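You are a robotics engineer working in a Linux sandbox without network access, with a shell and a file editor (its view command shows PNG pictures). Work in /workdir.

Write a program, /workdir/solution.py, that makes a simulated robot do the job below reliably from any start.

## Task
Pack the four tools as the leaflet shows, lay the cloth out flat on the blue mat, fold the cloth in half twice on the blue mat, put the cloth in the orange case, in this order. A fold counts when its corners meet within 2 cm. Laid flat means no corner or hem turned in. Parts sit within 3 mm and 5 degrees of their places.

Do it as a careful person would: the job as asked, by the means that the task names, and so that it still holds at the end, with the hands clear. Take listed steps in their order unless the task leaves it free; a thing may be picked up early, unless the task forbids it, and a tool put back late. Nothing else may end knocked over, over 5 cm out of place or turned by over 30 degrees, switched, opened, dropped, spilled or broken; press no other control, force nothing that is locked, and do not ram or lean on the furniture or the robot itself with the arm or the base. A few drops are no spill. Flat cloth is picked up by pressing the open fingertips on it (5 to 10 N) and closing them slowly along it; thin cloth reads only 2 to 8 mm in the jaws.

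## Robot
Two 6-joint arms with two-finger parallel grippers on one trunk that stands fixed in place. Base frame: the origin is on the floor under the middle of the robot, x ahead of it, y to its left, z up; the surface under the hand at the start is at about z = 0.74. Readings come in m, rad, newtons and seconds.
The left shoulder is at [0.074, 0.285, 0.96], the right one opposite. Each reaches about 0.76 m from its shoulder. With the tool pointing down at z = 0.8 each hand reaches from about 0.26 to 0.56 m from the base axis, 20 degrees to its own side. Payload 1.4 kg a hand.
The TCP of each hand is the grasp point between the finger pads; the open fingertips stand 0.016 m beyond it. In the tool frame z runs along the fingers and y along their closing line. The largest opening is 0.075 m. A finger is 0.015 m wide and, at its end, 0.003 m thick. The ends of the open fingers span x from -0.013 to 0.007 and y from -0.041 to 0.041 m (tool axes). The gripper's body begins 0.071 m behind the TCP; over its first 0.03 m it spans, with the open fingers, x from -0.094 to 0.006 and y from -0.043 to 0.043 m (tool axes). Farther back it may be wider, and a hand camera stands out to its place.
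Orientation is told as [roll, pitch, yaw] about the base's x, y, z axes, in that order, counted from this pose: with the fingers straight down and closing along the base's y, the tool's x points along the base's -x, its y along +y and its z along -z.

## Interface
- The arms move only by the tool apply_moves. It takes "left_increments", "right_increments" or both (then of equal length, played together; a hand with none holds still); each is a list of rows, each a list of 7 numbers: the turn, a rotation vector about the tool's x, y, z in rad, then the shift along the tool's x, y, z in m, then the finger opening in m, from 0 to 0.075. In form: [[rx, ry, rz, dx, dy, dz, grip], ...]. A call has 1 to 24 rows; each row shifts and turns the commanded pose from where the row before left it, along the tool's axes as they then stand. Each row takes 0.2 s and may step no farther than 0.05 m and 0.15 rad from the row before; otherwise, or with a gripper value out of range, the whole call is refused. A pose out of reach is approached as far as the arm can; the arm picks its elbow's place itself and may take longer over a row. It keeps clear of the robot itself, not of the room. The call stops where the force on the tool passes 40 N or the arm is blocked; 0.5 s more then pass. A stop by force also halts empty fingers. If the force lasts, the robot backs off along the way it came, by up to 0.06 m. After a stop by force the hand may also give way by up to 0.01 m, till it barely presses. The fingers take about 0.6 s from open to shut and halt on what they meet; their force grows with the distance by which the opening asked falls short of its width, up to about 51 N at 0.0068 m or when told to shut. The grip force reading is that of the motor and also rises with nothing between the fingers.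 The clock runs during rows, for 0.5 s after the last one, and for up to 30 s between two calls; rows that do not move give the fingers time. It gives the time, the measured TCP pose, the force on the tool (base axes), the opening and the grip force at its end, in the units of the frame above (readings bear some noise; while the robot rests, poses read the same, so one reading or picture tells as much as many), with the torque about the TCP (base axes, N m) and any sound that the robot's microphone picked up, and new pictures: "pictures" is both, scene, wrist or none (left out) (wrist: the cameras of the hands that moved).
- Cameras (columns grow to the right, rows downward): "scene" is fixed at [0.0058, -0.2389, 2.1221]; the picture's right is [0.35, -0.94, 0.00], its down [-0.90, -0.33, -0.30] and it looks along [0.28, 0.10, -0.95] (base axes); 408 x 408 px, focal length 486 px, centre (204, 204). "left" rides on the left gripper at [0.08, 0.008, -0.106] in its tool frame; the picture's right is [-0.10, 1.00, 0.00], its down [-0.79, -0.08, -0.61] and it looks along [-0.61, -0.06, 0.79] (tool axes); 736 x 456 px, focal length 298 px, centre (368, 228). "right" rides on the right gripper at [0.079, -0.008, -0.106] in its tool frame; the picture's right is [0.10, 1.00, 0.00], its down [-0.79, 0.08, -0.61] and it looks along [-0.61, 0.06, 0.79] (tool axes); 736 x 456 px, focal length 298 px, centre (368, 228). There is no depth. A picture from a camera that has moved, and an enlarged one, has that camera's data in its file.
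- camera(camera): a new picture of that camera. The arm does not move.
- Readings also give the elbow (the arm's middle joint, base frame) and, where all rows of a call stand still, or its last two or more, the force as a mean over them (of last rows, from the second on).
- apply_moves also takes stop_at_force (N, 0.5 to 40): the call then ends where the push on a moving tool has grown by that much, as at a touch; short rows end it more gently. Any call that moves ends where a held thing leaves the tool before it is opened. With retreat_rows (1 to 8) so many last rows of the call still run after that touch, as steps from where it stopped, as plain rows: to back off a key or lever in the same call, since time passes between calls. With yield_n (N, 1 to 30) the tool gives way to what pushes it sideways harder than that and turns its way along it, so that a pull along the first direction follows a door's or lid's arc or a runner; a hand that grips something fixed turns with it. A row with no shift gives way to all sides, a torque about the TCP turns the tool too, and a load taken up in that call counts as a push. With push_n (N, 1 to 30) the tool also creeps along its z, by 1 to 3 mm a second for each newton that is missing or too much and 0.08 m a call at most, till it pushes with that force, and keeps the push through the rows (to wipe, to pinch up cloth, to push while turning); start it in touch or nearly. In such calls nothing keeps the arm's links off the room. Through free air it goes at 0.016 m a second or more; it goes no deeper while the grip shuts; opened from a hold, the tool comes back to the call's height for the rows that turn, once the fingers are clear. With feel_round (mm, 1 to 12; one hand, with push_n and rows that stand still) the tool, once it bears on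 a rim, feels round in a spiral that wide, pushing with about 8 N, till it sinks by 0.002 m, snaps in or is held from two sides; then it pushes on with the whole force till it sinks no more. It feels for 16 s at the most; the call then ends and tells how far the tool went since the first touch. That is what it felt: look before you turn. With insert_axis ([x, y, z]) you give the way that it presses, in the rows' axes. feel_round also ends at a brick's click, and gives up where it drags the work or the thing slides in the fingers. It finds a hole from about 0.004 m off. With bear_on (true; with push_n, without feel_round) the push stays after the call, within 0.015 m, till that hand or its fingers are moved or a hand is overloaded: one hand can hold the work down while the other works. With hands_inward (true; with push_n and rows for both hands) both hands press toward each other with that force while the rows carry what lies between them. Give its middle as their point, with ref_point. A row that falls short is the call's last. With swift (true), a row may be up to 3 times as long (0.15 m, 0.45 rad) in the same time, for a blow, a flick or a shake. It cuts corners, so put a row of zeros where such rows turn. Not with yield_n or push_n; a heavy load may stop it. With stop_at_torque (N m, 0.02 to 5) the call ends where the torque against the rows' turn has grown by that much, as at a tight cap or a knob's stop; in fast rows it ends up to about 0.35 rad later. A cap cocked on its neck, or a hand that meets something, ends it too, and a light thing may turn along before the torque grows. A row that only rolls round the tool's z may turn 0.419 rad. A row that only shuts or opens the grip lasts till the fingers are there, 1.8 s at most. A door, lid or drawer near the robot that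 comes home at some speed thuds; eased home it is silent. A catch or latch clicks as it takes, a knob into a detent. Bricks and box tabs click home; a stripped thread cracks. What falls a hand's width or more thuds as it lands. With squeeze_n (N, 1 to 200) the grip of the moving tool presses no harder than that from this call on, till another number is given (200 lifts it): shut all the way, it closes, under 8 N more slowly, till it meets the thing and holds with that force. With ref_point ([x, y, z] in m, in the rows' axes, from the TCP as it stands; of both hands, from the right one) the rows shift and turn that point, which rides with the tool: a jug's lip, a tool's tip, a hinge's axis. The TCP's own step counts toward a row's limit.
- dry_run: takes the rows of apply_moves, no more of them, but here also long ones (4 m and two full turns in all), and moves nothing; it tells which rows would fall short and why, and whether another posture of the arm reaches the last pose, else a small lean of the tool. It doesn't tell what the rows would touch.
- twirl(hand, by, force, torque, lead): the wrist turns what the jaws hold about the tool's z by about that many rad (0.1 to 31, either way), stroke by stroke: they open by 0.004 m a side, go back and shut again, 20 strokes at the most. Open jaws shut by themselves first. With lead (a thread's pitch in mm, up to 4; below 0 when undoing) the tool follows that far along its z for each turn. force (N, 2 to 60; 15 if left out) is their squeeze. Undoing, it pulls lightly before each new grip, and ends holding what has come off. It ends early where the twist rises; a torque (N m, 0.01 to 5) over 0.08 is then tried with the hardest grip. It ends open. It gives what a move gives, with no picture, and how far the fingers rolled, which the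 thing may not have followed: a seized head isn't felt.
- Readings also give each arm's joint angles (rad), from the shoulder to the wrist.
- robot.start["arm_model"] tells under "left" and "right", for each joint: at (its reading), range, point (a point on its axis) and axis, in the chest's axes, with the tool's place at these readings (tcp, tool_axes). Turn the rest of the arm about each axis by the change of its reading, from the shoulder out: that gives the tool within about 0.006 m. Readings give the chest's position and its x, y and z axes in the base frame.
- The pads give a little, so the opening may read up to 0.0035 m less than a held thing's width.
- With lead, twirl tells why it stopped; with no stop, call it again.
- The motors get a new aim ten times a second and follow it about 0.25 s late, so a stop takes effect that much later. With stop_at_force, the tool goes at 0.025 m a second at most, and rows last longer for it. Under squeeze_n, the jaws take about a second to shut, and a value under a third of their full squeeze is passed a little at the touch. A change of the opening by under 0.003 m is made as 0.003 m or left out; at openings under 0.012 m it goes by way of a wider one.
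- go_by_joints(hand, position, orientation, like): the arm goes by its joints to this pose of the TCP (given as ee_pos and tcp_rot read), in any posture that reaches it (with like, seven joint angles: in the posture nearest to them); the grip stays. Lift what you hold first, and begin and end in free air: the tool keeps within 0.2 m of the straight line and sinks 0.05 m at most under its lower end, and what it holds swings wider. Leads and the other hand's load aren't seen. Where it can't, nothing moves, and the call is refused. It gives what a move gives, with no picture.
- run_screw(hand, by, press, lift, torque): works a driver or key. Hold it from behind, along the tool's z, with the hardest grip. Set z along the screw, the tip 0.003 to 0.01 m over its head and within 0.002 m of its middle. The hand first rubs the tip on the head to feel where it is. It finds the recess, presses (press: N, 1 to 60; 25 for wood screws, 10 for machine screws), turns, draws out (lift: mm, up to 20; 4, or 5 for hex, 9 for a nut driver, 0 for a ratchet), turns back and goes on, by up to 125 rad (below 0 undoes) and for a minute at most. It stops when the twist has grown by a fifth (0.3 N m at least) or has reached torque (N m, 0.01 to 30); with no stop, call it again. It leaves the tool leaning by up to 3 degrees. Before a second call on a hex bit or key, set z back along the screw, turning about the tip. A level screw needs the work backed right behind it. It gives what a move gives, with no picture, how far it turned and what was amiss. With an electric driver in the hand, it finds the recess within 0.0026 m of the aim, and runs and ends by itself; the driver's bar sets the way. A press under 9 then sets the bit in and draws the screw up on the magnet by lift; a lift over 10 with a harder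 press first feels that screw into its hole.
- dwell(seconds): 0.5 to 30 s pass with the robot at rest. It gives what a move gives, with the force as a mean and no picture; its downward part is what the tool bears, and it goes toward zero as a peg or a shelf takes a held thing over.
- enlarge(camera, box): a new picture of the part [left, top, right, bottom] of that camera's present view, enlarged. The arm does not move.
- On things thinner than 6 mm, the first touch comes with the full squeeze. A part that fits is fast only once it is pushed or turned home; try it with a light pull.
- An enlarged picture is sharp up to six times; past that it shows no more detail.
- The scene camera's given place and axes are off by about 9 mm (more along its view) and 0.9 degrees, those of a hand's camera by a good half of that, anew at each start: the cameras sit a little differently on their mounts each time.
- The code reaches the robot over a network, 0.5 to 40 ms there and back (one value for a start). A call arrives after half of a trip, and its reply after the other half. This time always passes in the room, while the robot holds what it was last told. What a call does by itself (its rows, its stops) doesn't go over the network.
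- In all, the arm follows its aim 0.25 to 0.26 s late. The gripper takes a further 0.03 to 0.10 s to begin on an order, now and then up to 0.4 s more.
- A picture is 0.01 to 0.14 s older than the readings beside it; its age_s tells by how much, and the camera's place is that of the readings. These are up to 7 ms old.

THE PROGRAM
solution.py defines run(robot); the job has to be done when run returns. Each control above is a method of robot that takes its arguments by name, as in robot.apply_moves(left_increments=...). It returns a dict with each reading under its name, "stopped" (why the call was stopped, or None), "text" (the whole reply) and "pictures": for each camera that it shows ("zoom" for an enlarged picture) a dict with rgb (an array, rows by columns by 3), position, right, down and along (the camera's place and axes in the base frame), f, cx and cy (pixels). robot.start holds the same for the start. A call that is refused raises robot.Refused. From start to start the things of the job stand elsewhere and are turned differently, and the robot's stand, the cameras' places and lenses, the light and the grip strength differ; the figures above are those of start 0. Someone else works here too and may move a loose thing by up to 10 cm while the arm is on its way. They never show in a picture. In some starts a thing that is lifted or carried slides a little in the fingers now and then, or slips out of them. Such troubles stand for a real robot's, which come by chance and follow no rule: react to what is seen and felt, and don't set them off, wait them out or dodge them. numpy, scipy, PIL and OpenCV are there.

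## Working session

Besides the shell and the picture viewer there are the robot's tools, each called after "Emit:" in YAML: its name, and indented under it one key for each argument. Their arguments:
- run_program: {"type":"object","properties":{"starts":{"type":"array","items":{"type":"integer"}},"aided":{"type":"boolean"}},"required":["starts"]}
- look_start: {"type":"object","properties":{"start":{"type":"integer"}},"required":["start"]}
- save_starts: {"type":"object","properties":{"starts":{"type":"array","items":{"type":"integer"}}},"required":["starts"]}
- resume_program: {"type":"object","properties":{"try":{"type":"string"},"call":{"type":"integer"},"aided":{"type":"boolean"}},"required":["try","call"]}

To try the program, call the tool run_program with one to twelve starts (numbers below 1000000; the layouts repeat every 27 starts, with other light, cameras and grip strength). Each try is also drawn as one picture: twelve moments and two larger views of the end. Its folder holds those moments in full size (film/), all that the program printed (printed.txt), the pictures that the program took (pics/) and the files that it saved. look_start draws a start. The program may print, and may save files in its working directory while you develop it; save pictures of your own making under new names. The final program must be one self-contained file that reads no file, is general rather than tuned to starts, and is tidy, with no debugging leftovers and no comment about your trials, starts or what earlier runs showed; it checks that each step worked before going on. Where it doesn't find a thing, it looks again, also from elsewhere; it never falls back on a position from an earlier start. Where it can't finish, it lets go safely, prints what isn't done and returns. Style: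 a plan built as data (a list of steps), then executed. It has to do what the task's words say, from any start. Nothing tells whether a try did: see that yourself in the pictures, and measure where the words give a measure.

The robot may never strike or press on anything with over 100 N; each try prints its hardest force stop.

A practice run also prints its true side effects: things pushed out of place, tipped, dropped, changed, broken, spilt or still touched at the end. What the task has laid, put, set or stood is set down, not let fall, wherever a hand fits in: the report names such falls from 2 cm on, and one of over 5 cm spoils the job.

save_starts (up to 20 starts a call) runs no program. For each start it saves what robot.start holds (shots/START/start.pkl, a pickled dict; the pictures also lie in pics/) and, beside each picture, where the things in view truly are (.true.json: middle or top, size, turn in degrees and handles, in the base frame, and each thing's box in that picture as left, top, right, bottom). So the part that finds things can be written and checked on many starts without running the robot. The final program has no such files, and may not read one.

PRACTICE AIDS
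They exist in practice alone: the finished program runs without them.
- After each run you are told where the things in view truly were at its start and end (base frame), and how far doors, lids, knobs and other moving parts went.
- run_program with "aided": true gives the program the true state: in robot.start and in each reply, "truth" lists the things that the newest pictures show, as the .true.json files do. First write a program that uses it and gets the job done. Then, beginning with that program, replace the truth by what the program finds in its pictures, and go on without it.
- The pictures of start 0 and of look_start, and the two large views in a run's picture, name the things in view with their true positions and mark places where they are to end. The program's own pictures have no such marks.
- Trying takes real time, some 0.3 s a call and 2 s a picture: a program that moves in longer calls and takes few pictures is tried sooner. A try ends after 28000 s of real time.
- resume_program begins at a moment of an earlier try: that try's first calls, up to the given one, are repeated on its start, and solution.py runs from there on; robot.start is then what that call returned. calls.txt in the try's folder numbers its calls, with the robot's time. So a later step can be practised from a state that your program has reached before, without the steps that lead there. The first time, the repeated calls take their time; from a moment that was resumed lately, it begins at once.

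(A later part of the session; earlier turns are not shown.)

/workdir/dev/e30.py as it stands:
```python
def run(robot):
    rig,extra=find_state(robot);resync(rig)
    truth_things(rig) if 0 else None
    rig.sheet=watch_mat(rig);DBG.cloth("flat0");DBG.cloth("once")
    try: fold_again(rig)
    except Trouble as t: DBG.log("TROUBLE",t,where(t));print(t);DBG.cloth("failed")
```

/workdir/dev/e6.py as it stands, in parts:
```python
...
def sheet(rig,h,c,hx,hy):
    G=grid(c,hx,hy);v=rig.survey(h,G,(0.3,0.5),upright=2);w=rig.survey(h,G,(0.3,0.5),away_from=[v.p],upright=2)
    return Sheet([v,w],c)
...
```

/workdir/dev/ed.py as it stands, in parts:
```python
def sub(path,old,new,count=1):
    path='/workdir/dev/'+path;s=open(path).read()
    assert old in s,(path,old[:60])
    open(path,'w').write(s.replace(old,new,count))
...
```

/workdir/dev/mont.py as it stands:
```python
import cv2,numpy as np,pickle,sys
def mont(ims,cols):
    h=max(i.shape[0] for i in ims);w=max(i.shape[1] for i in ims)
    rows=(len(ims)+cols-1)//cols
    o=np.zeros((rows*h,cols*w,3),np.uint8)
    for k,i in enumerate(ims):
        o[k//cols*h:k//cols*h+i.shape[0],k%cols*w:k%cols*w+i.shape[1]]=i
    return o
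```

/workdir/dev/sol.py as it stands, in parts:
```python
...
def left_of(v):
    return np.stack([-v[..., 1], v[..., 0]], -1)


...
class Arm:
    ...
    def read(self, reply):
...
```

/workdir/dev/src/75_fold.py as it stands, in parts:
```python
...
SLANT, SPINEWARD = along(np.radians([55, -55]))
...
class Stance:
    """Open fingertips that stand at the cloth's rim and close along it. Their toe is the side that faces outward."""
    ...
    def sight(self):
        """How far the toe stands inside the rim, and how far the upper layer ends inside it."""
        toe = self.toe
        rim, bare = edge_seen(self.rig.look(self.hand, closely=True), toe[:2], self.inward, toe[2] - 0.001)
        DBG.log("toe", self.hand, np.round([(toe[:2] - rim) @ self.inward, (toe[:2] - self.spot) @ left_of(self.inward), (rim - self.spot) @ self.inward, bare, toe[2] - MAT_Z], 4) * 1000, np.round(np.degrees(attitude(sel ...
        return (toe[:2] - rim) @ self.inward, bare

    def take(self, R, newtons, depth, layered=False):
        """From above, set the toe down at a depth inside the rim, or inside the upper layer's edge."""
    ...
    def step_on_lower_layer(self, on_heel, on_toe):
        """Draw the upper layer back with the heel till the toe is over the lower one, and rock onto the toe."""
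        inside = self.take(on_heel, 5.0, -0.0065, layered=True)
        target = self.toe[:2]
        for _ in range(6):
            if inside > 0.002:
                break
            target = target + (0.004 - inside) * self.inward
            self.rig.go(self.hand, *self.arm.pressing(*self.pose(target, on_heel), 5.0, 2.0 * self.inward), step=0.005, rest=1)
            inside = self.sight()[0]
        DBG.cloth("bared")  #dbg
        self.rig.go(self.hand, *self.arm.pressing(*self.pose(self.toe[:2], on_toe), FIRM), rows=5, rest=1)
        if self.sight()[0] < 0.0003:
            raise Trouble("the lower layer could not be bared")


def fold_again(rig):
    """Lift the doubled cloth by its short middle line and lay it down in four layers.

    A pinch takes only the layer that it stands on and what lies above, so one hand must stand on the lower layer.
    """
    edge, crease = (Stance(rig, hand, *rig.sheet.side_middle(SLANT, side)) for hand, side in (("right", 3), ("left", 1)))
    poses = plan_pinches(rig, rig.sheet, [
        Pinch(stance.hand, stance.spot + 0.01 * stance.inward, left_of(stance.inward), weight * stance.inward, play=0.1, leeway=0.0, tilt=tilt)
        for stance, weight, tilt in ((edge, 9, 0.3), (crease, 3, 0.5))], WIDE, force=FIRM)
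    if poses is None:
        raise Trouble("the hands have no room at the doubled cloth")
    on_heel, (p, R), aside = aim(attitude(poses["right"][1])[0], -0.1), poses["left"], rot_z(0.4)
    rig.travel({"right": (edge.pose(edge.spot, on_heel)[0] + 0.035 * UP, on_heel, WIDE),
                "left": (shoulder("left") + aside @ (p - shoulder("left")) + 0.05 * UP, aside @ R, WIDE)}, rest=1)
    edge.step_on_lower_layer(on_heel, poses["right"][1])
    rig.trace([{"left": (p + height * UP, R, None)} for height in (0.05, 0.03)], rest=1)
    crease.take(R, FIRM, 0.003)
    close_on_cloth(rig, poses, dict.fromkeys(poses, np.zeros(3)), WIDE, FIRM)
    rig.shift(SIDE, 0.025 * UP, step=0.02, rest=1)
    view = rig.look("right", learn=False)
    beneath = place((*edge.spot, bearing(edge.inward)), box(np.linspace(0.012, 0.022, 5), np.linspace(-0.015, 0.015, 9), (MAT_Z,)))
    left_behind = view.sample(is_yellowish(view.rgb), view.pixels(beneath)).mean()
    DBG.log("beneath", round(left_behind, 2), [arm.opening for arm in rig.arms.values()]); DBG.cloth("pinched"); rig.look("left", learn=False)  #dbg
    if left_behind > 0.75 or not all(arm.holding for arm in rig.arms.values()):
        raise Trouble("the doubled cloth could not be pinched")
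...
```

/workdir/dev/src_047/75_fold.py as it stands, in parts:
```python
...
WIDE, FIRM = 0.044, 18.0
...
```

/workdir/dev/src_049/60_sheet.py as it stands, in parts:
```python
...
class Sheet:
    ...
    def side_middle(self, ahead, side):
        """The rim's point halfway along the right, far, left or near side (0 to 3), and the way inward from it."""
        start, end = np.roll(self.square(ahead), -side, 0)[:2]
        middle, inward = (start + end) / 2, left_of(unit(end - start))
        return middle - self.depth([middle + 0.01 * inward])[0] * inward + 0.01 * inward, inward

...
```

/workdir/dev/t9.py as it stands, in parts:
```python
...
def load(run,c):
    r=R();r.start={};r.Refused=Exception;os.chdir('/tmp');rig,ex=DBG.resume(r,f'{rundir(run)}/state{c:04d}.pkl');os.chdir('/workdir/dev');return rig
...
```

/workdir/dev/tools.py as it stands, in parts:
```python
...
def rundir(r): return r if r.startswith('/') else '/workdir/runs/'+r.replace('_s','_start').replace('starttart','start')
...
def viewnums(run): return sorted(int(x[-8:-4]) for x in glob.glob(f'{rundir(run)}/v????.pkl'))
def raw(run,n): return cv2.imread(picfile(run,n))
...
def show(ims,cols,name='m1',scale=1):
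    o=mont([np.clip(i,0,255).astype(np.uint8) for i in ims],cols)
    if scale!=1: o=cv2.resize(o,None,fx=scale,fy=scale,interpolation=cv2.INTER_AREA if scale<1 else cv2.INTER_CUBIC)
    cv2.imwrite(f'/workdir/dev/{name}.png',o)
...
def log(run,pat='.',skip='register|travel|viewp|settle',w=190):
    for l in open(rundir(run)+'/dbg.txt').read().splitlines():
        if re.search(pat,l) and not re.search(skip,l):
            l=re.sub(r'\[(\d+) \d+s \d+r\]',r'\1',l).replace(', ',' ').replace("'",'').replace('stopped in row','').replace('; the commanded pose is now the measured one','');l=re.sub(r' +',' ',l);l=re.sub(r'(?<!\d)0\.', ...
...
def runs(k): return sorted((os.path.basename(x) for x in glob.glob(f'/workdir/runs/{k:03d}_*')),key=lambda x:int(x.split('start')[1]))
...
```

View /workdir/dev/m1.png

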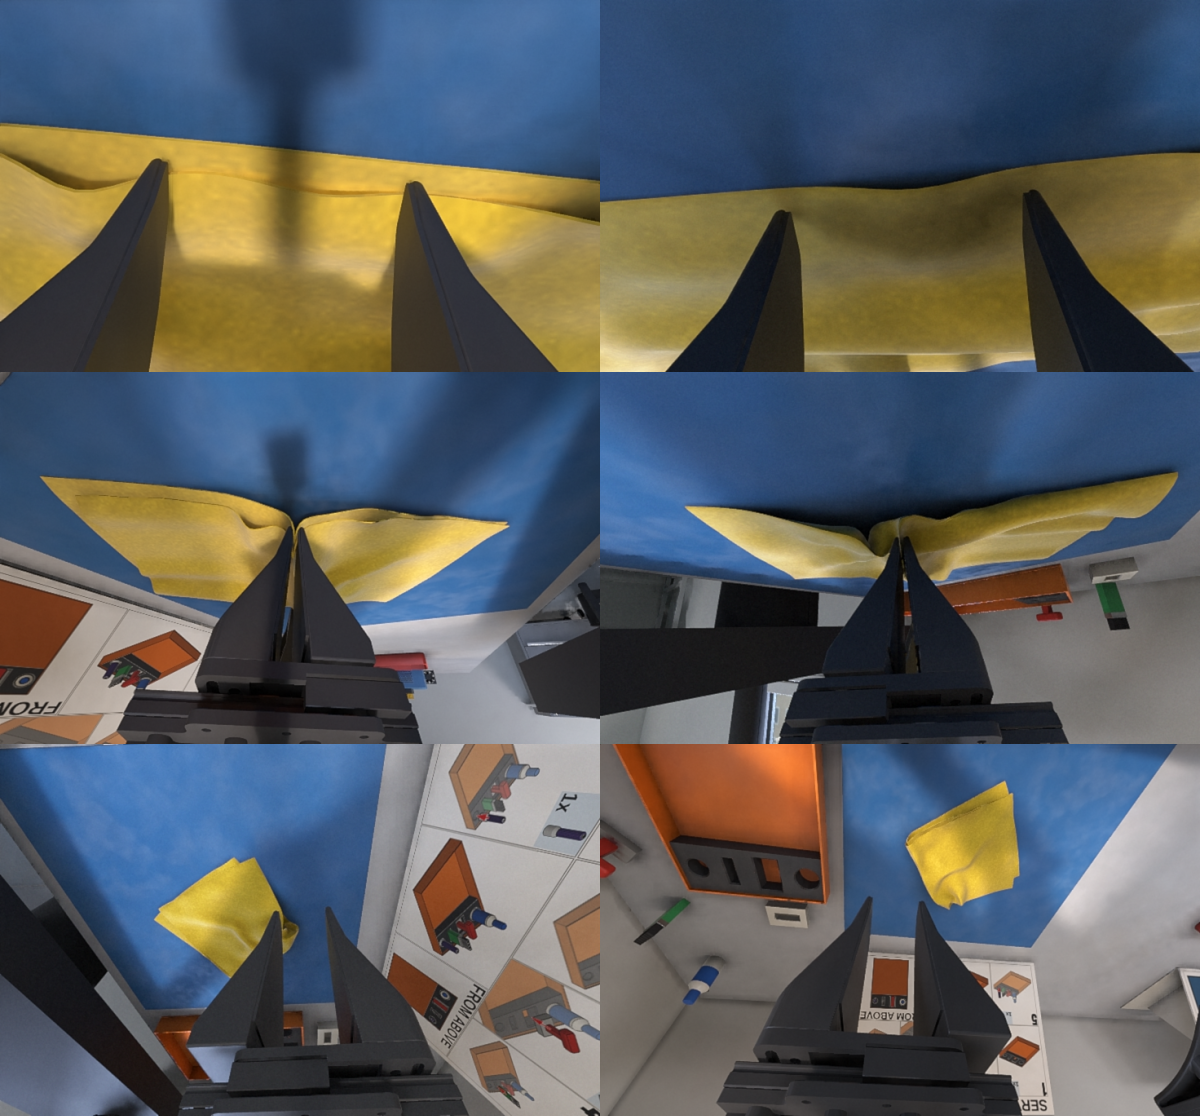

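```bash
cd /workdir/dev; cat q19.py; for r in 46 47 48 49; do python q19.py $r; done 2>&1 | cut -c1-200
```

```text
from q16 import *
def fold2(r):
    E=ev(r)
    for i,(n,l) in enumerate(E):
        if not l.startswith('cloth flat'): continue
        F=cornersof(l);far=F[:,0]>F[:,0].mean();left=F[:,1]>F[:,1].mean();idx=lambda f,s:int(np.flatnonzero((far==f)&(left==s))[0])
        order=[idx(True,False),idx(False,False),idx(False,True),idx(True,True)] # bottom..top
        k=next((k for k in range(i,len(E)) if E[k][1].startswith(('cloth once','cloth failed'))),None)
        if k is None or 'failed' in E[k][1]: continue
        j=next((j for j in range(k+1,len(E)) if E[j][1].startswith(('cloth stowed','cloth failed','cloth flat'))),len(E)-1)
        o=''
        for _,x in E[k+1:j+1]:
            if x.startswith('shut'): o+=' '+re.findall(r"\((0\.\d+)",x)[0][1:]
            if x.startswith('beneath'): o+=' b'+x.split()[1]
            if x.startswith(('cloth hung','cloth laid','cloth twice')):
                C=cornersof(x)[order];d=C-C.mean(0)
                o+='\n      '+x[6:10]+' out %s left %s z %s gap %d'%((-d[:,:2]@SPINEWARD).round().astype(int),(d[:,:2]@left_of(SPINEWARD)).round().astype(int),(C[:,2]-743).astype(int),gaps(C,2))
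            if x.startswith('sides') and 'twic' in o and 'sides' not in o: o+=' '+x.split('] 0.')[0]+'] '+x.split('] ')[3][:6]
        print(r[:3],r[-3:],o)
if __name__=='__main__':
  for k in sys.argv[1:]:
    for r in runs(int(k)): fold2(r)
048 110  .0082 b0.26 .0055
      hung out [-15 -17  19  13] left [  3   0   8 -11] z [45 43 43 40] gap 37
      laid out [ 0 -1  1  0] left [ 4  3  0 -7] z [0 0 1 0] gap 11
      twic out [ 1 -1  0  1] left [ 4  3  0 -7] z [0 0 1 0] gap 10 sides [135 161 145 153] [ 1  0  9 -4] [3 6 6 9] 0.244 
048 111  .0059 b0.49 .0048
      hung out [ -5 -10  12   2] left [-3  4  0  0] z [40 45 42 41] gap 22
      laid out [-2 -6  5  3] left [-3 -4  4  4] z [3 1 4 2] gap 13
      twic out [-2 -6  5  3] left [-3 -4  4  3] z [2 0 5 2] gap 14 sides [141 145 142 153] [-4  8 -2 -2] [ 8 14  4  4] 0.242 
048 114  .0058 b0.22 .0026
      hung out [ -8 -14   8  14] left [-15  -7   2  20] z [37 40 41 58] gap 46
      laid out [  5   1   9 -15] left [-15 -12   6  22] z [ 6  0  8 10] gap 42
      twic out [  5   1   8 -15] left [-15 -12   6  21] z [ 6  0  7 11] gap 41 sides [135 154 142 159] [-2  2  4 -3] [4 7 3 9] 0.246 
048 117  .0031 b0.42 .0027 b0.77 .0065
      hung out [-19 -19  44  -7] left [  7  15  12 -34] z [37 43 58 53] gap 68
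      laid out [ -2   6   6 -11] left [ 11  28  12 -50] z [ 0  0 14  0] gap 79
      twic out [ -1   6   6 -11] left [ 12  30   7 -49] z [ 0  0 14  0] gap 80 sides [119 137 160 149] [-1  6 -3  1] [ 6  7 32  9] 0.249 
048 120  .0019 b1.0 .0081 b1.0 .0063 b0.8 .0081
      hung out [-45  14  32  -2] left [ 88 -61 -42  15] z [ 0 97 26  0] gap 187
      laid out [ -6 -45  24  27] left [ 88 -63 -55  31] z [ 0  0  0 13] gap 156
      twic out [ -6 -45  24  27] left [ 88 -63 -55  31] z [ 0  1  0 12] gap 156 sides [166 163 124 200] [-5  3 -1 -1] [12 18  5 20] 0.313 
048 121  .0045 b0.29 .0045
      hung out [-12 -18  18  13] left [-4  5  5 -7] z [37 33 41 41] gap 36
      laid out [-2  0  5 -4] left [ -2   7   6 -11] z [ 3  0 17  7] gap 21
      twic out [-2  0  5 -3] left [ -2   7   6 -11] z [ 3  0 17  6] gap 21 sides [135 150 152 148] [-3  6 -3 -4] [ 5  3 11  7] 0.243 
048 125  .0035 b0.18 .0046
      hung out [-5 -9  8  6] left [-10  10   3  -2] z [38 40 41 33] gap 21
      laid out [-5 -6  5  6] left [-8 18 -9 -1] z [ 0 -1  0  0] gap 29
      twic out [-5 -6  5  6] left [-8 18 -9 -1] z [ 0 -1  0  0] gap 29 sides [143 151 144 143] [-3  0 -3 -2] [5 6 7 4] 0.243 
048 127  .007 b1.0 .0066 b0.81 .0
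048 129  .006 b0.04 .007
      hung out [-10 -11  14   8] left [-5  5  2 -2] z [39 43 44 39] gap 25
      laid out [ 1 -3  2  1] left [-1  4  0 -2] z [1 0 4 3] gap 7
      twic out [ 1 -4  1  1] left [-2  4  0 -2] z [1 0 4 3] gap 7 sides [137 162 150 149] [-2  3  7 -2] [3 4 4 5] 0.241 
048 130  .0069 b1.0 .0018 b1.0 .0102 b0.82 .0096
      hung out [-8  7  7 -7] left [128 -74 -57   3] z [-2 65 53  0] gap 213
      laid out [  4 -30 -12  37] left [145 -78 -78  11] z [21  0  0  1] gap 227
      twic out [  4 -31 -13  39] left [147 -80 -79  11] z [20  0  0  2] gap 230 sides [153 166 142 232] [-4 -3 -2  3] [ 6  8 13 42] 0.358 
049 201  .006 b0.04 .0066
      hung out [-11 -16  24   3] left [-5  1 11 -6] z [37 42 64 37] gap 47
      laid out [  3  -1 -11   9] left [-6 -2 16 -8] z [ 0  0 19  1] gap 35
      twic out [  3  -2 -10   9] left [-5  0 12 -7] z [ 0  0 16  0] gap 31 sides [143 114 162 152] [-3 16 -3 -4] [ 5  4 16  7] 0.23 [
049 202  .005 b0.0 .0043
      hung out [-23  -5   8  19] left [ -1  20  -4 -15] z [39 34 54 41] gap 44
      laid out [  1 -12   2  10] left [-13  34  -2 -19] z [0 4 1 1] gap 57
      twic out [  0 -12   2  10] left [-11  34  -4 -19] z [0 4 1 4] gap 57 sides [138 149 115 146] [-2 -2  6 -2] [ 5 13  1  5] 0.213 
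049 204  .0058 b1.0
049 205  .0026 b0.11 .0032
      hung out [ -5 -37  30  11] left [  6  13  -2 -18] z [53 49 48 40] gap 68
      laid out [-11  -5   6   9] left [  9   8  -3 -14] z [ 2 -1 14  1] gap 31
      twic out [-11  -5   6   9] left [  9   8  -3 -14] z [ 2 -1 14  2] gap 31 sides [143 140 135 152] [-2 -4  2 -2] [ 4 12  1  5] 0.234 
049 208  .0026 b0.28 .0036
      hung out [ -5 -15  23  -3] left [-12  14   4  -7] z [38 49 42 39] gap 40
      laid out [  1 -13   8   4] left [ -1  17 -11  -5] z [0 0 0 0] gap 35
      twic out [  0 -14   9   5] left [ -1  16 -10  -5] z [0 0 2 0] gap 35 sides [150 118 152 151] [ 1  4 -4 -1] [ 9  5 15  4] 0.237 
049 210  .0029 b0.38 .0101
      hung out [-11 -13  17   6] left [-11   0  12  -1] z [36 42 39 38] gap 36
      laid out [-1 -7  3  5] left [-10  -6  11   4] z [1 0 2 0] gap 21
      twic out [-1 -7  3  5] left [-9 -6 10  5] z [1 0 1 0] gap 19 sides [141 152 144 162] [-3  0  2 -6] [5 7 3 8] 0.256 
049 211  .007 b0.13 .0069
      hung out [-31 -19  32  17] left [-11   9   8  -6] z [40 44 54 43] gap 66
      laid out [ 5 -7 -2  4] left [-9  6  7 -4] z [ 0  0 14 10] gap 22
      twic out [ 5 -7 -1  3] left [-9  6  6 -4] z [ 0  0 13 10] gap 21 sides [141 146 123 144] [-3 -5  3  0] [ 5 20  5  5] 0.228 
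```

```bash
cd /workdir/dev; python - <<'E'
from tools import *
import re
for r in runs(48)+runs(49):
    L=open(rundir(r)+'/dbg.txt').read().split('\n');on=False;o=[]
    for l in L:
        x=l.split('] ',1)[-1]
        if x.startswith('cloth once'): on=True
        if x.startswith(('cloth hung','cloth failed','cloth flat')): 
            if on and o: print(r[:3],r[-3:],' | '.join(o)[:420])
            on=False;o=[]
        if on and x.startswith(('toe','shut','beneath','bare','strip','push','plan')): o.append(re.sub(r'\s+',' ',x).replace("'right'",'R').replace("'left'",'L'))
E
sed -n '/^def fold_again/,/^def take_spine/p' src_049/75_fold.py | head -70
```

```text
048 110 plan [[55.0, 32.0], [-124.0, 19.0]] 0.0 0.16 | pushed [-4. -3. 0.] 0.0188 | shut {R: (0.0082, [-1.0, 1.0, -1.0])} | beneath 0.26 0.0019 | shut {L: (0.0055, [-2.0, 2.0, -1.0])}
048 111 plan [[59.0, 33.0], [-122.0, 23.0]] 0.35 0.94 | pushed [-1. -3. 0.] 0.0177 | shut {R: (0.0059, [-2.0, -1.0, -3.0])} | beneath 0.49 0.0022 | shut {L: (0.0048, [-1.0, -1.0, -1.0])}
048 114 plan [[55.0, 33.0], [-123.0, 19.0]] 0.0 0.15 | pushed [-4. -5. 0.] 0.0186 | shut {R: (0.0058, [-1.0, 1.0, -1.0])} | beneath 0.22 0.0024 | shut {L: (0.0026, [0.0, 1.0, 0.0])}
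048 117 plan [[59.0, 33.0], [-122.0, 23.0]] 0.37 1.12 | pushed [-1. -4. 0.] 0.0181 | shut {R: (0.0031, [9.0, -5.0, -0.0])} | beneath 0.42 0.0003 | pushed [-1. -5. 0.] 0.0125 | shut {R: (0.0027, [0.0, 0.0, -0.0])} | beneath 0.77 0.002 | shut {L: (0.0065, [2.0, 0.0, -1.0])}
048 120 plan [[56.0, 31.0], [-124.0, 25.0]] 0.0 0.21 | pushed [ 1. -6. 0.] 0.0163 | shut {R: (0.0019, [-2.0, 2.0, -1.0])} | beneath 1.0 0.0019 | pushed [-1. -5. 0.] 0.0126 | shut {R: (0.0081, [-1.0, -1.0, -1.0])} | beneath 1.0 0.0022 | pushed [-0. -7. 0.] 0.0117 | shut {R: (0.0063, [-1.0, 0.0, -1.0])} | beneath 0.8 0.0022 | shut {L: (0.0081, [-2.0, 0.0, -1.0])}
048 121 plan [[54.0, 34.0], [-126.0, 14.0]] 0.0 0.11 | pushed [-1. -4. 0.] 0.0161 | shut {R: (0.0045, [-1.0, -0.0, -3.0])} | beneath 0.29 0.0017 | shut {L: (0.0045, [-1.0, 2.0, -1.0])}
048 125 plan [[59.0, 31.0], [-120.0, 17.0]] 0.0 0.11 | pushed [ 3. -9. 0.] 0.017 | shut {R: (0.0035, [2.0, -2.0, 0.0])} | beneath 0.18 0.003 | shut {L: (0.0046, [1.0, -1.0, 1.0])}
048 127 plan [[55.0, 31.0], [56.0, -14.0]] 0.0 0.58 | pushed [-3. -5. 0.] 0.0169 | shut {R: (0.007, [-1.0, 1.0, 1.0])} | beneath 1.0 0.0018 | pushed [-3. -5. 0.] 0.01 | shut {R: (0.0066, [-12.0, 6.0, 1.0])} | beneath 0.81 0.0014 | shut {L: (0.0, [1.0, 2.0, 1.0])}
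048 129 plan [[55.0, 32.0], [-124.0, 18.0]] 0.01 0.13 | pushed [-1. -4. 0.] 0.0199 | shut {R: (0.006, [1.0, -1.0, -1.0])} | beneath 0.04 0.0022 | shut {L: (0.007, [-1.0, 1.0, -0.0])}
048 130 plan [[57.0, 31.0], [-120.0, 26.0]] 0.0 0.23 | pushed [-3. -2. 0.] 0.0179 | shut {R: (0.0069, [-1.0, 0.0, -1.0])} | beneath 1.0 0.0018 | pushed [-4. -4. 0.] 0.0117 | shut {R: (0.0018, [-3.0, 1.0, -1.0])} | beneath 1.0 0.0018 | pushed [-3. -3. 0.] 0.0108 | shut {R: (0.0102, [-2.0, 0.0, -1.0])} | beneath 0.82 0.0093 | shut {L: (0.0096, [-4.0, 3.0, -1.0])}
049 201 plan [[55.0, 30.0], [-125.0, 20.0]] 0.01 0.14 | toe [-5. -1.6 -4.8 3.2] | pushed [-0. -7. 0.] 0.0097 | toe [ 3.8 -0.5 -8.2 5.4] | pushed [-1. -7. 0.] 0.0068 | toe [-0.2 -0.6 -7.6 9.7] | shut {R: (0.006, [-1.0, 0.0, -0.0])} | beneath 0.04 0.002 | shut {L: (0.0066, [-5.0, 3.0, -1.0])}
049 202 plan [[54.0, 33.0], [-123.0, 19.0]] 0.0 0.15 | toe [ 8.6 1.4 -16.4 17.2] | toe [ 1.8 3.4 -16.8 16. ] | toe [ 1.4 1.9 -17.2 16.4] | shut {R: (0.005, [-2.0, -0.0, -2.0])} | beneath 0.0 0.0014 | shut {L: (0.0043, [-3.0, 2.0, 0.0])}
049 204 plan [[55.0, 33.0], [-123.0, 22.0]] 0.0 0.18 | toe [ 3.4 -2.4 -7.5 0. ] | pushed [-2. -4. 0.] 0.016 | toe [-10.6 1.9 1.7 5.3] | pushed [-1. -2. 0.] 0.0118 | toe [ 3.8 2.7 -1.5 11.3] | toe [-1. 1.2 -1.6 11.3] | shut {R: (0.0058, [-3.0, 1.0, -1.0])} | beneath 1.0 0.0017
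049 205 plan [[57.0, 31.0], [-124.0, 18.0]] 0.0 0.13 | toe [ 1. 1.4 -6.3 0. ] | pushed [-1. -4. 0.] 0.0151 | toe [-9. 1.5 1.4 5.6] | pushed [-1. -4. 0.] 0.0109 | toe [ 0.6 -0.2 -0.6 11.2] | shut {R: (0.0026, [-1.0, 0.0, -1.0])} | beneath 0.11 0.0023 | shut {L: (0.0032, [2.0, -0.0, 0.0])}
049 208 plan [[56.0, 34.0], [-123.0, 18.0]] 0.0 0.14 | toe [-1. 1.7 -6.3 4. ] | pushed [-5. -3. 0.] 0.0117 | toe [-0.6 2. -4.8 6. ] | pushed [-2. -3. 0.] 0.0092 | toe [ 1.4 0.1 -5.6 9. ] | toe [-0.6 0.2 -5.2 9. ] | shut {R: (0.0026, [0.0, -0.0, 0.0])} | beneath 0.28 0.0024 | shut {L: (0.0036, [1.0, 0.0, 0.0])}
049 210 plan [[58.0, 31.0], [-123.0, 22.0]] 0.0 0.18 | toe [-3.4 -1.9 -4.9 0. ] | pushed [-0. -6. 0.] 0.0137 | toe [-1. 1.6 -3.5 7. ] | pushed [-0. -5. 0.] 0.0073 | toe [-1.4 3.3 -3.2 10.5] | toe [-0.6 1. -3.8 10.5] | shut {R: (0.0029, [2.0, -1.0, -0.0])} | beneath 0.38 0.0029 | shut {L: (0.0101, [0.0, 1.0, 0.0])}
049 211 plan [[55.0, 33.0], [-124.0, 22.0]] 0.0 0.19 | toe [ 3. 2.5 -9.6 0. ] | pushed [-3. -3. 0.] 0.0153 | toe [ 1. 2.6 -9.1 14. ] | shut {R: (0.007, [0.0, 0.0, -0.0])} | beneath 0.13 0.0021 | shut {L: (0.0069, [-1.0, 1.0, -1.0])}
def fold_again(rig):
    """Lift the doubled cloth by its short middle line and lay it down in four layers."""
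    (edge, inward), (crease, back) = rig.sheet.side_middle(SLANT, 3), rig.sheet.side_middle(SLANT, 1)
    poses = plan_pinches(rig, rig.sheet, [
        Pinch("right", edge + 0.014 * inward, left_of(inward), 9 * inward, play=0.1, leeway=0.0, tilt=0.4),
        Pinch("left", crease + 0.011 * back, left_of(back), 2 * back, play=0.1, leeway=0.0)], WIDE, 0.02 * inward, FIRM)
    if poses is None:
        raise Trouble("the hands have no room at the doubled cloth")
    rig.travel({hand: (p + 0.035 * UP, R, WIDE) for hand, (p, R) in poses.items()}, rest=1)
    take_open_edge(rig, poses["right"][1], edge, inward)
    p, R = poses["left"]
    if R[:2, 0] @ back < 0:
        p = toe_pose(edge_seen(rig.look("left", learn=False), crease, back, MAT_Z + 0.002)[0] + 0.003 * back, R)
    press_down(rig, {"left": (p, R)}, FIRM, exactly=True)
    close_on_cloth(rig, {"left": (p, R)}, {"left": np.zeros(3)}, WIDE, FIRM)
    rig.shift(["left"], 0.025 * UP, step=0.02)
    DBG.cloth("pinched"); rig.look("right", learn=False); rig.look("left", learn=False)  #dbg
    if not rig.arms["left"].holding:
        raise Trouble("the crease could not be pinched")
    lay_doubled(rig, site_on_mat(rig, [max(rig.mat[0] - 0.06, 0.355), 0.02 + 0.7 * rig.mat[1]], CLOTH / 4 + 0.03), SPINEWARD)
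    rig.shift(SIDE, np.zeros(3), grip=0.026, rows=2, rest=1)
    rig.shift(SIDE, 0.07 * UP, step=0.018)
    check_fold(rig, SPINEWARD, CLOTH / 2)


def take_spine(rig, sheet, width=0.034, bank=0.9):
```

```bash
cd /workdir/dev; cat > q30.py <<'E'
from tools import *
import sys,pickle
def pinchedviews(r):
    L=open(rundir(r)+'/dbg.txt').read().split('\n');on=False;out=[]
    for l in L:
        x=l.split('] ',1)[-1]
        if x.startswith('cloth once'): on=True
        if x.startswith('cloth flat '): on=False
        if on and x.startswith('cloth pinched'):
            n=int(l[1:].split()[0]);ns=[k for k in viewnums(r) if n-1<=k<=n+2]
            out.append({pickle.load(open(f'{rundir(r)}/v{k:04d}.pkl','rb'))['hand']:k for k in ns});on=False
    return out
if __name__=='__main__':
    ims=[]
    for r in sys.argv[2:]:
        for d in pinchedviews(r)[:1]:
            im=raw(r,d[sys.argv[1]])[110:290,188:548];im=np.clip(im.astype(float)*200/np.percentile(im[...,2],97),0,255).astype(np.uint8);cv2.putText(im,r[-3:],(4,14),0,0.5,(255,255,255));ims.append(im)
    show(ims,3,scale=1.15)
E
python q30.py left 048_start{110,111,114,121,125,129} 049_start{201,205,208,210,211} 054_start111
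```

```text
(no output)
```

View /workdir/dev/m1.png

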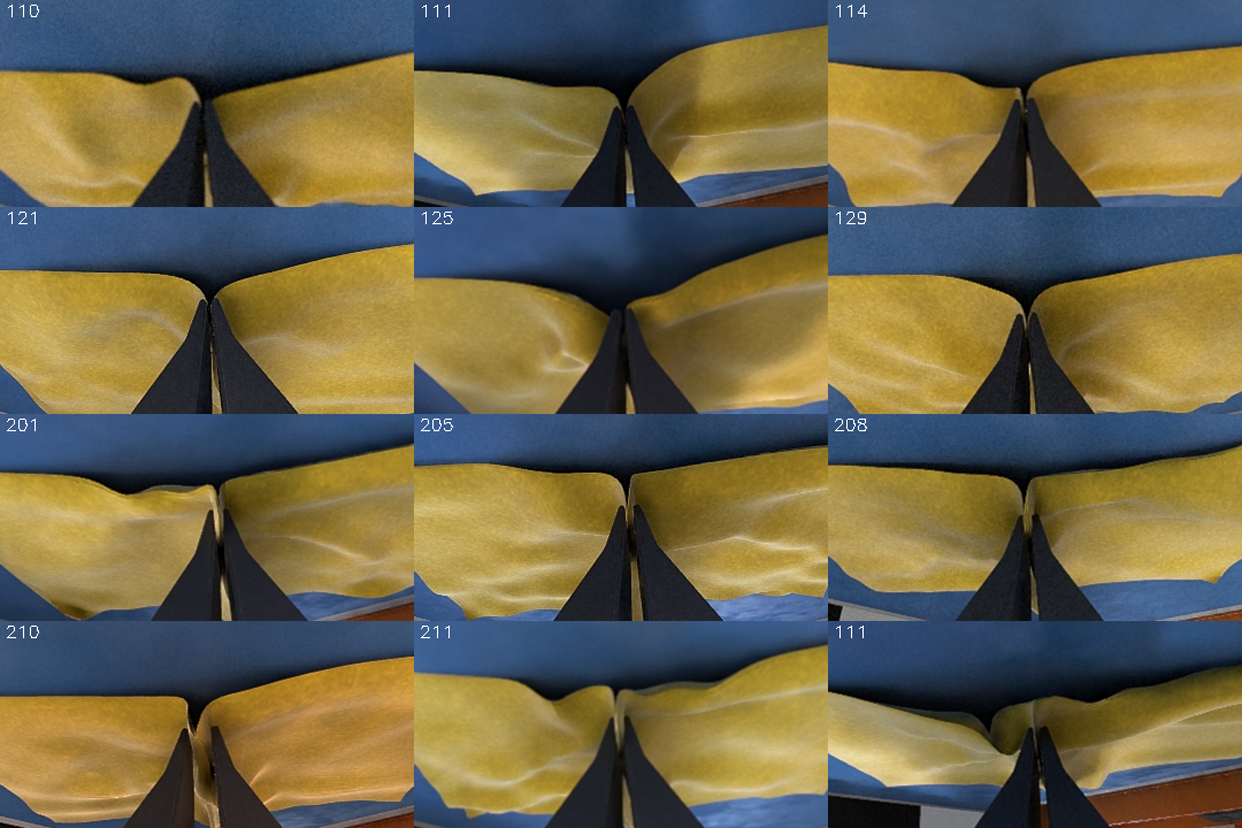

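```bash
cd /workdir/dev; python - <<'E'
from ed import *
sub('src/75_fold.py','crease.take(R, FIRM, 0.003)','crease.take(R, FIRM, 0.0)')
sub('src/75_fold.py','''    edge, crease = (Stance(rig, hand, *rig.sheet.side_middle(SLANT, side)) for hand, side in (("right", 3), ("left", 1)))
''','''    middles = {"right": rig.sheet.side_middle(SLANT, 3), "left": rig.sheet.side_middle(SLANT, 1)}
    edge, crease = (Stance(rig, hand, spot + 0.0025 * left_of(SLANT), inward) for hand, (spot, inward) in middles.items())
''')
sub('src/75_fold.py','self.take(on_heel, 5.0, -0.0065, layered=True)','self.take(on_heel, 5.0, -0.006, layered=True)')
sub('src/75_fold.py','''            if inside > 0.002:
                break
            target = target + (0.004 - inside) * self.inward''','''            if inside > 0.0008:
                break
            target = target + (0.002 - inside) * self.inward''')
sub('src/75_fold.py','if self.sight()[0] < 0.0003:','if self.sight()[0] < -0.0015:')
sub('src/75_fold.py','((edge, 9, 0.3), (crease, 3, 0.5))','((edge, 9, 0.4), (crease, 3, 0.35))')
E
python build.py x0.py e30.py; cat src/60_sheet.py
```

```text
# ------------------------------------------------------- the cloth's outline

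CLOTH = 0.308
AHEAD = np.array([1.0, 0.0])


class Corner:
    """A convex point of the cloth's outline; its flaw is below one if it looks like a free corner."""

    def __init__(self, sheet, index):
        self.index, self.point = index, sheet.rim[index]
        self.stretches = [sheet.stretch(index, way) for way in (1, -1)]
        self.lengths = [norm(stretch[-1] - stretch[0]) for stretch in self.stretches]
        self.inward = unit(sum(unit(sheet.walk(index, way, 0.03)[-1] - self.point) for way in (1, -1)))
        fits = [self.fitted([sheet.walk(index, way, reach)[3:] for way in (1, -1)]) for reach in (0.045, 0.08)]
        self.flaw, self.angle, self.apex = min(fits, key=lambda fit: fit[0])

    def fitted(self, arms):
        ways = np.array([unit(arm[len(arm) // 2:].mean(0) - arm[:len(arm) // 2].mean(0)) for arm in arms])
        angle = np.arccos(np.clip(ways[0] @ ways[1], -1, 1))
        gaps = [normal @ (arm.mean(0) - self.point) for normal, arm in zip(left_of(ways), arms)]
        apex = self.point + np.linalg.lstsq(left_of(ways), gaps, rcond=0.1)[0]
        bluntness = (self.point - apex) @ self.inward
        flaws = (angle - np.pi / 2) / 0.4, max(bluntness - 0.003, 0) / 0.008, max(0.06 - min(self.lengths), 0) / 0.03
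        return np.linalg.norm(flaws), angle, apex


class Sheet:
    """The patch of the table that the cloth covers in all of some views.

    Its area is told as a share of the whole cloth's, and its rim runs anticlockwise.
    """

    CELL, RIM_STEP = 0.0015, 0.002
    ORIGIN, CELLS = np.array([0.15, -0.62]), (920, 420)

    def __init__(self, views, level=MAT_Z + 0.002):
        rows, columns = np.indices(self.CELLS)
        grid = at(self.ORIGIN + self.CELL * np.dstack([columns, rows]), level)
        cloth, self.bare = np.zeros(self.CELLS, bool), np.zeros(self.CELLS, bool)
        for view in views:
            pixels = view.pixels(grid)
            inside = ((pixels > 1) & (pixels < view.size - 2)).all(-1)
            pixels = pixels[inside]
            free, yellow = view.free(pixels), is_cloth(view.rgb)
            cloth[inside] |= free & (view.sample(yellow, pixels) > 0.5)
            self.bare[inside] |= free & (view.sample(~yellow & ~is_yellowish(view.rgb), pixels) > 0.5)
        found = patches(grown(grown(cloth & ~self.bare, -1), 1), 0.002 / self.CELL ** 2)
        if not found:
            raise Trouble("the cloth is not in view")
        self.views, self.mask = views, ndimage.binary_fill_holes(found[0])
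        self.area = self.mask.sum() * (self.CELL / CLOTH) ** 2
        inside, outside = (cv2.distanceTransform(m.astype(np.uint8), cv2.DIST_L2, 5) for m in (self.mask, ~self.mask))
        self.depths = (inside - outside) * self.CELL
        self.hidden = self.spots(grown(self.mask, 3) & grown(~cloth & ~self.bare & ~self.mask, -1))
        rim = ndimage.gaussian_filter1d(outline(self.mask)[0][::-1] * self.CELL + self.ORIGIN, 1.2, 0, mode="wrap")
        run = np.r_[0, np.cumsum(norm(np.diff(rim, axis=0)))]
        self.rim = np.array([np.interp(np.arange(0, run[-1], self.RIM_STEP), run, x) for x in rim.T]).T
        self.middle = self.spots(self.mask).mean(0)
        DBG.dump("sheet", dict(rim=self.rim, views=[getattr(v, "n", 0) for v in views], hidden=self.hidden))  #dbg

    def spots(self, mask):
        return self.ORIGIN + self.CELL * np.argwhere(mask)[:, ::-1]

    def depth(self, points):
        """How far points lie inside the rim."""
        cells = (np.asarray(points) - self.ORIGIN) / self.CELL
        return ndimage.map_coordinates(self.depths, [cells[..., 1], cells[..., 0]], order=1, mode="nearest")

    def walk(self, index, way, length):
        return self.rim[(index + way * np.arange(int(length / self.RIM_STEP))) % len(self.rim)]

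    def stretch(self, index, way):
        """The rim from a point on, for as long as it runs straight."""
        points = self.walk(index, way, 1.25 * CLOTH)
        offsets = points - points[0]
        chords = unit(offsets)
        strays = np.abs(np.tril(left_of(chords) @ offsets.T)).max(1)
        bent = np.flatnonzero(strays > 0.008 + 0.03 * norm(offsets))
        if not len(bent):
            return points
        last = np.abs(offsets[:bent[0]] @ left_of(chords[bent[0]])).argmax()
        return points[:max(last, bent[0] - 20, 2) + 1]

    def corners(self):
        back, ahead = (unit(np.roll(self.rim, k, 0) - self.rim) for k in (9, -9))
        turn = np.arctan2((left_of(-back) * ahead).sum(1), (-back * ahead).sum(1))
        peaks = (turn == ndimage.maximum_filter1d(turn, 21, mode="wrap")) & (turn > 0.6)
        return [Corner(self, index) for index in np.flatnonzero(peaks)]

    def footing(self, pose, width, reach):
        """The least shift that puts a hand's open fingertips wholly on the cloth, or as much so as may be."""
        ends = carried(box((-0.007, 0.007), (-width / 2 - 0.0015, width / 2 + 0.0015), (TIP,)), *pose)[:, :2]
        shifts = box(*[np.arange(-reach, reach + 1e-6, 0.002)] * 2, (0,))[:, :2]
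        depth = self.depth(ends + shifts[:, None]).min(1)
        return shifts[(norm(shifts) + 6 * np.maximum(0.006 - depth, 0)).argmin()]

    def frame(self, ahead=AHEAD):
        """The corners of the least rectangle around the rim, anticlockwise from the near right one, facing ahead."""
        points = cv2.boxPoints(cv2.minAreaRect((self.rim * 1000).astype(np.float32))) / 1000.0
        offsets = points - points.mean(0)
        return points[np.argsort(wrap(bearing(offsets) - bearing(ahead)))]

    def quad(self, ahead=AHEAD):
        """The rim's outermost points toward the frame's corners."""
        frame = self.frame(ahead)
        outward = unit(frame - np.roll(frame, 1, 0)) + unit(frame - np.roll(frame, -1, 0))
        return self.rim[(self.rim @ outward.T).argmax(0)]

    def square(self, ahead=AHEAD):
        """Where the lines meet that run along the middle parts of the four sides; curled corners do not shift them."""
        frame, lines = self.frame(ahead), []
        for start, end in zip(frame, np.roll(frame, -1, 0)):
            way = unit(end - start)
            run, depth = (self.rim - start) @ way, (self.rim - start) @ left_of(way)
            near = (np.abs(run / norm(end - start) - 0.5) < 0.36) & (depth < 0.04)
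            run, depth, weights = run[near], depth[near], None
            for _ in range(3):
                slope, offset = np.polyfit(run, depth, 1, w=weights)
                weights = 1 / (1 + np.maximum(depth - slope * run - offset, 0) / 0.002)
            normal = left_of(way + slope * left_of(way))
            lines.append(np.r_[normal, normal @ (start + offset * left_of(way))])
        return np.array([np.linalg.solve(pair[:, :2], pair[:, 2]) for pair in np.stack([np.roll(lines, 1, 0), lines], 1)])

    def side_middle(self, ahead, side):
        """The rim's point halfway along the right, far, left or near side (0 to 3), and the way inward from it."""
        start, end = np.roll(self.square(ahead), -side, 0)[:2]
        middle, inward = (start + end) / 2, left_of(unit(end - start))
        return middle - self.depth([middle + 0.01 * inward])[0] * inward + 0.01 * inward, inward

    def sides(self, ahead=AHEAD):
        """The lengths of the quad's right, far, left and near side, and how far the rim caves in and bulges at each."""
        quad = self.quad(ahead)
        depths = self.depth(np.linspace(quad, np.roll(quad, -1, 0), 21, axis=1)[:, 2:-2])
        DBG.log("sides", *[np.round(x * 1000).astype(int) for x in (norm(np.roll(quad, -1, 0) - quad), -depths.min(1), depths.max(1))], round(self.area, 3), np.round(self.middle, 3))  #dbg
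        return norm(np.roll(quad, -1, 0) - quad), -depths.min(1), depths.max(1)

    def trimmed(self, views, least):
        """The outline that more views leave, which must keep a least share of its area."""
        sheet = Sheet(self.views + views)
        DBG.log("trimmed", round(sheet.area / self.area, 3))  #dbg
        if sheet.area < least * self.area:
            raise Trouble("the cloth has been moved")
        return sheet
```

Emit:
resume_program:
  try: "048_start111"
  call: 127
  aided: true

```text
start 111: the program ran to its end; ended at 257 s after 32 calls; force stops 0; side effects: screen cloth is still touched; picture: runs/055_start111/film.png
truly, at the start (base frame, m): screen spray middle [0.679, -0.375, 0.793], turned 37.0 degrees; module puller middle [0.414, -0.425, 0.772], turned -51.0 degrees; dusting brush middle [0.527, -0.386, 0.785], turned 127.0 degrees; pocket torch middle [0.65, -0.131, 0.782], turned -123.0 degrees; cloth middle [0.403, 0.462, 0.76], its own corners [[0.29, 0.493, 0.741], [0.358, 0.43, 0.741], [0.481, 0.433, 0.741], [0.425, 0.594, 0.751]], 25% lying open; blue mat top [0.36, 0.11, 0.742], turned -90.0 degrees; orange case top [0.288, -0.225, 0.744], turned -90.0 degrees; service case middle [0.325, -0.225, 0.758], turned -90.0 degrees; brush holder middle [0.52, -0.195, 0.749], turned -90.0 degrees; case leaflet middle [0.704, 0.135, 0.873], turned -89.0 degrees
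truly, at the end (base frame, m): module puller middle [0.414, -0.425, 0.772], turned -51.0 degrees; dusting brush middle [0.527, -0.386, 0.785], turned 127.0 degrees; cloth middle [0.369, 0.061, 0.746], its own corners [[0.209, 0.07, 0.747], [0.445, -0.078, 0.743], [0.448, -0.078, 0.743], [0.214, 0.077, 0.743]], 46% lying open; blue mat top [0.36, 0.11, 0.742], turned -90.0 degrees; service case middle [0.325, -0.225, 0.758], turned -90.0 degrees; brush holder middle [0.52, -0.195, 0.749], turned -90.0 degrees; case leaflet middle [0.704, 0.135, 0.873], turned -89.0 degrees
/runs/048_start111/state0127.pkl
the doubled cloth could not be pinched
```

```bash
cd /workdir/dev; cut -c1-230 ../runs/055_start111/dbg.txt | grep -v "register\|travel\|viewp\|line"
```

```text
[137 232s 24r] cloth flat0 [[201, 91, 748], [471, -72, 743], [477, -73, 743], [211, 91, 743]] 0.51 0.755
[137 232s 24r] cloth once [[201, 91, 748], [471, -72, 743], [477, -73, 743], [211, 91, 743]] 0.51 0.755
[137 232s 25r] plan [[59.0, 28.0], [-122.0, 26.0]] 0.0 0.02
[140 239s 39r] pressed 5.0 {'right': [2.0, 0.0, 1.0]}
[141 239s 40r] toe right [-5.4 -1.6  0.6  0.   0.6] [59. -5. -0.]
[143 241s 50r] toe right [-5.  -1.7  4.2  0.   0.9] [59. -6.  0.]
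[145 242s 58r] toe right [ 2.2 -2.4  4.6  0.   0.7] [59. -6.  0.]
[145 242s 58r] cloth bared [[204, 90, 746], [469, -72, 743], [477, -73, 743], [211, 91, 743]] 0.5 0.756
[147 244s 68r] toe right [ 1.8  0.3 -0.7  7.2 -2.4] [59. 27.  0.]
[150 248s 86r] pressed 18.0 {'left': [-2.0, -1.0, -1.0]}
[151 248s 87r] toe left [ 5.4 -1.5 -3.   0.  -0.5] [-122.   26.   -0.]
[152 250s 98r] pressed 18.0 {'left': [-4.0, -0.0, -1.0]}
[153 250s 100r] toe left [ 2.2 -2.5 -3.2  0.  -0.7] [-122.   27.   -1.]
[154 253s 111r] pressed 18.0 {'left': [-2.0, 0.0, -1.0]}
[155 253s 112r] toe left [-1.4  0.9 -2.5  0.  -1.1] [-122.   26.   -0.]
[156 254s 118r] shut {'right': (0.0075, [-1.0, 0.0, -2.0]), 'left': (0.0, [1.0, 2.0, -2.0])}
[158 256s 132r] beneath 0.68 [0.0, 0.0023]
[158 256s 132r] cloth pinched [[209, 70, 747], [445, -78, 743], [448, -78, 743], [214, 77, 743]] 0.47 0.775
[159 256s 133r] TROUBLE the doubled cloth could not be pinched ['fold_again:2453']
[159 256s 133r] cloth failed [[209, 70, 747], [445, -78, 743], [448, -78, 743], [214, 77, 743]] 0.46 0.775
```

```bash
cd /workdir/dev; cat q26.py | head -40; python q26.py 49 2>&1 | cut -c1-260 | head -60
```

```text
from q16 import *
def hist(r):
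    E=ev(r);rows=['']*4
    for n,l in E:
        if l.startswith('cloth once'): break
        if l.startswith('cloth drawn'): C=cornersof(l);k=C[:,1].argmax();rows=[x+(' T ' if i==k else '   ') for i,x in enumerate(rows)]
        if l.startswith('cloth hung'):
            C=cornersof(l);rows=[x+(' H%-2d'%((C[:,2].max()-C[i,2])/1) if C[:,2].max()-C[i,2]<70 else '    ') for i,x in enumerate(rows)]
        if l.startswith(('cloth released','cloth stroked')):
            C=cornersof(l);rows=[x+('%3d'%(C[i,2]-743) if C[i,2]>745 else '  .')+('|' if 'rel' in l else '') for i,x in enumerate(rows)]
    print(r[:3],r[-3:]);print('\n'.join(x[:150] for x in rows))
for k in sys.argv[1:]:
    for r in runs(int(k)):
        if any('cloth released' in l for n,l in ev(r)): hist(r)
049 201
 T  H37 26| H7   5|      .|  .  .  . H0   9|  6  3  3  3 H0   .|  3  .  . H8   .|
         .|     13| H9   4|  5  .  .     15| 12 13 15 14     16| 12 15 12 H0  16|
    H0  21|      .| H0   4|  .  8  8      3|  .  .  .  .      4|  4  .  4 H10  3|
         9| H0   8|      8|  8  8  8 H11  .|  .  .  .  . H2   .|  3  3  3 H10  .|
049 202
         .|      .|      .|      .|      .|        14| H27  .| H29  .|      7| H7   .|  4  4  .  . H7   .|  3  3  3 H6   .|
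    H0   .|     19| H41  .|     21|      5|    H0  22| H0  41| H0  37|      .| H0   .|  .  .  .  . H0   .|  .  .  . H0   .|
         5| H0   4| H0   .| H69 30|      .| T  H66  .| H48  6| H43  .| H4   .|      .|  .  .  .  .      .|  .  .  . H10 12|
 T  H17  5| H9   .|      .| H0   .| H0  12|         4| H3  16|      .| H0   4|      .|  .  .  .  .      .|  3  3  . H15 13|
049 204
         3| H0   .|      .|  .  .  .  . H0   .|  .  .  .  . H9   .|
    H0  24|      .| H0   9|  .  .  4  .      .|  .  .  .  . H0   .|
         3|      .| H9   .|  .  .  .  .      .|  .  .  .  . H4   .|
 T       .|      3|      .|  .  .  .  . H16  .|  .  .  .  . H3   .|
049 205
    H29  .|      .| H58  3|      5|  7  6  6  5 H20  .| 13 15 12 11     11| 11 11 11 H16  6|
         .| H57  .| H44 16| H0   .| 15 14 12 11     12| 13 12 13 13 H0  13| 12 12 12 H0   .|
    H43  .|      .|     12| H13  .|  .  .  .  .      .|  .  .  .  . H14  .|  .  .  . H14  .|
 T  H0  44| H0  35| H0   .|     17| 19 16 16 15 H0  10| 11 11 11 11     11| 11 11 11 H7  12|
049 206
         .| H27  .|      .| H41  .|      .| H0   4|      8|  .  .  .  .      .|  .  .  .  . H0   .|  8  .  6  4 H3   6|
    H12  9| H0  10| H1   4|     19|      .| H1  21|     20| 20 20 20 20     20| 21 21 21 21     19| 19 19 19 19     19|
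 T  H0  22| H1   .| H0   .| H0   3| H0   3|      5| H0   4|  5  3  4  3 H0   3|  .  3  4  6      .|  .  .  .  .      3|
    H67  .|      .|      .| H54  .|      .|      .| H25  .|  . 25  5 13 H5   .|  4  9  5  5 H24  .|  .  .  .  . H0   .|
049 207
    H0  26| H0  27|      .|      .|  .  .  .  . H0   .|  .  .  .  . H0   .|  .  .  .  .      .|  .  .  .
    H55  4|      .| H50  .|      .|  .  .  .  . H11  .|  .  .  .  .      .|  3  .  .  . H0   .|  .  .  .
    H10 21|      7| H0   6| H1   7|  7  7  9 13     12| 13 12 11 13     14| 12 13 11 12 H11  .|  .  .  .
 T  H48  .|      5|     18| H0   9|  9  9  8 16      .|  .  .  .  . H36  .|  .  .  3  .      .|  .  .  .
049 208
    H0   6|     16| H0   3| H7   5|      .|  .  .  .  .      .|  .  .  . H4   .|
         5| H56  .|      9| H0   8|     10| 11 11 11 11     11| 13 12 10 H0   .|
 T       .|     12| H17  .|      .| H8   .|  .  .  .  . H22  .|  .  .  . H7   .|
         .| H0   .|      .|      9| H0   8|  8  9  8  9 H0   .|  .  . 12 H2  11|
049 210
         3|      .|  .  .  .  . H0   .|  . H6   .|
         .|      4|  5  5  6  5 H2   .|  4 H5   4|
        10| H15  .|  .  .  .  .      .|  . H6   .|
 T  H0  22| H0  29| 31 16 37 28     11| 10 H0   .|
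049 211
    H57 10| H0  12| H19 19|      7| H36  .|  .  7  . 14     12|  9 H0  12|
    H0   .|      8| H0   5| H0   .|      .|  .  .  .  . H6   .|  . H9   6|
    H0   8| H36  .|     26| H33  9|      .|  .  .  .  . H0   .|  . H8   3|
 T  H56  .|      3|      .|      .| H0   .|  .  .  3  .      .|  . H9   .|
```

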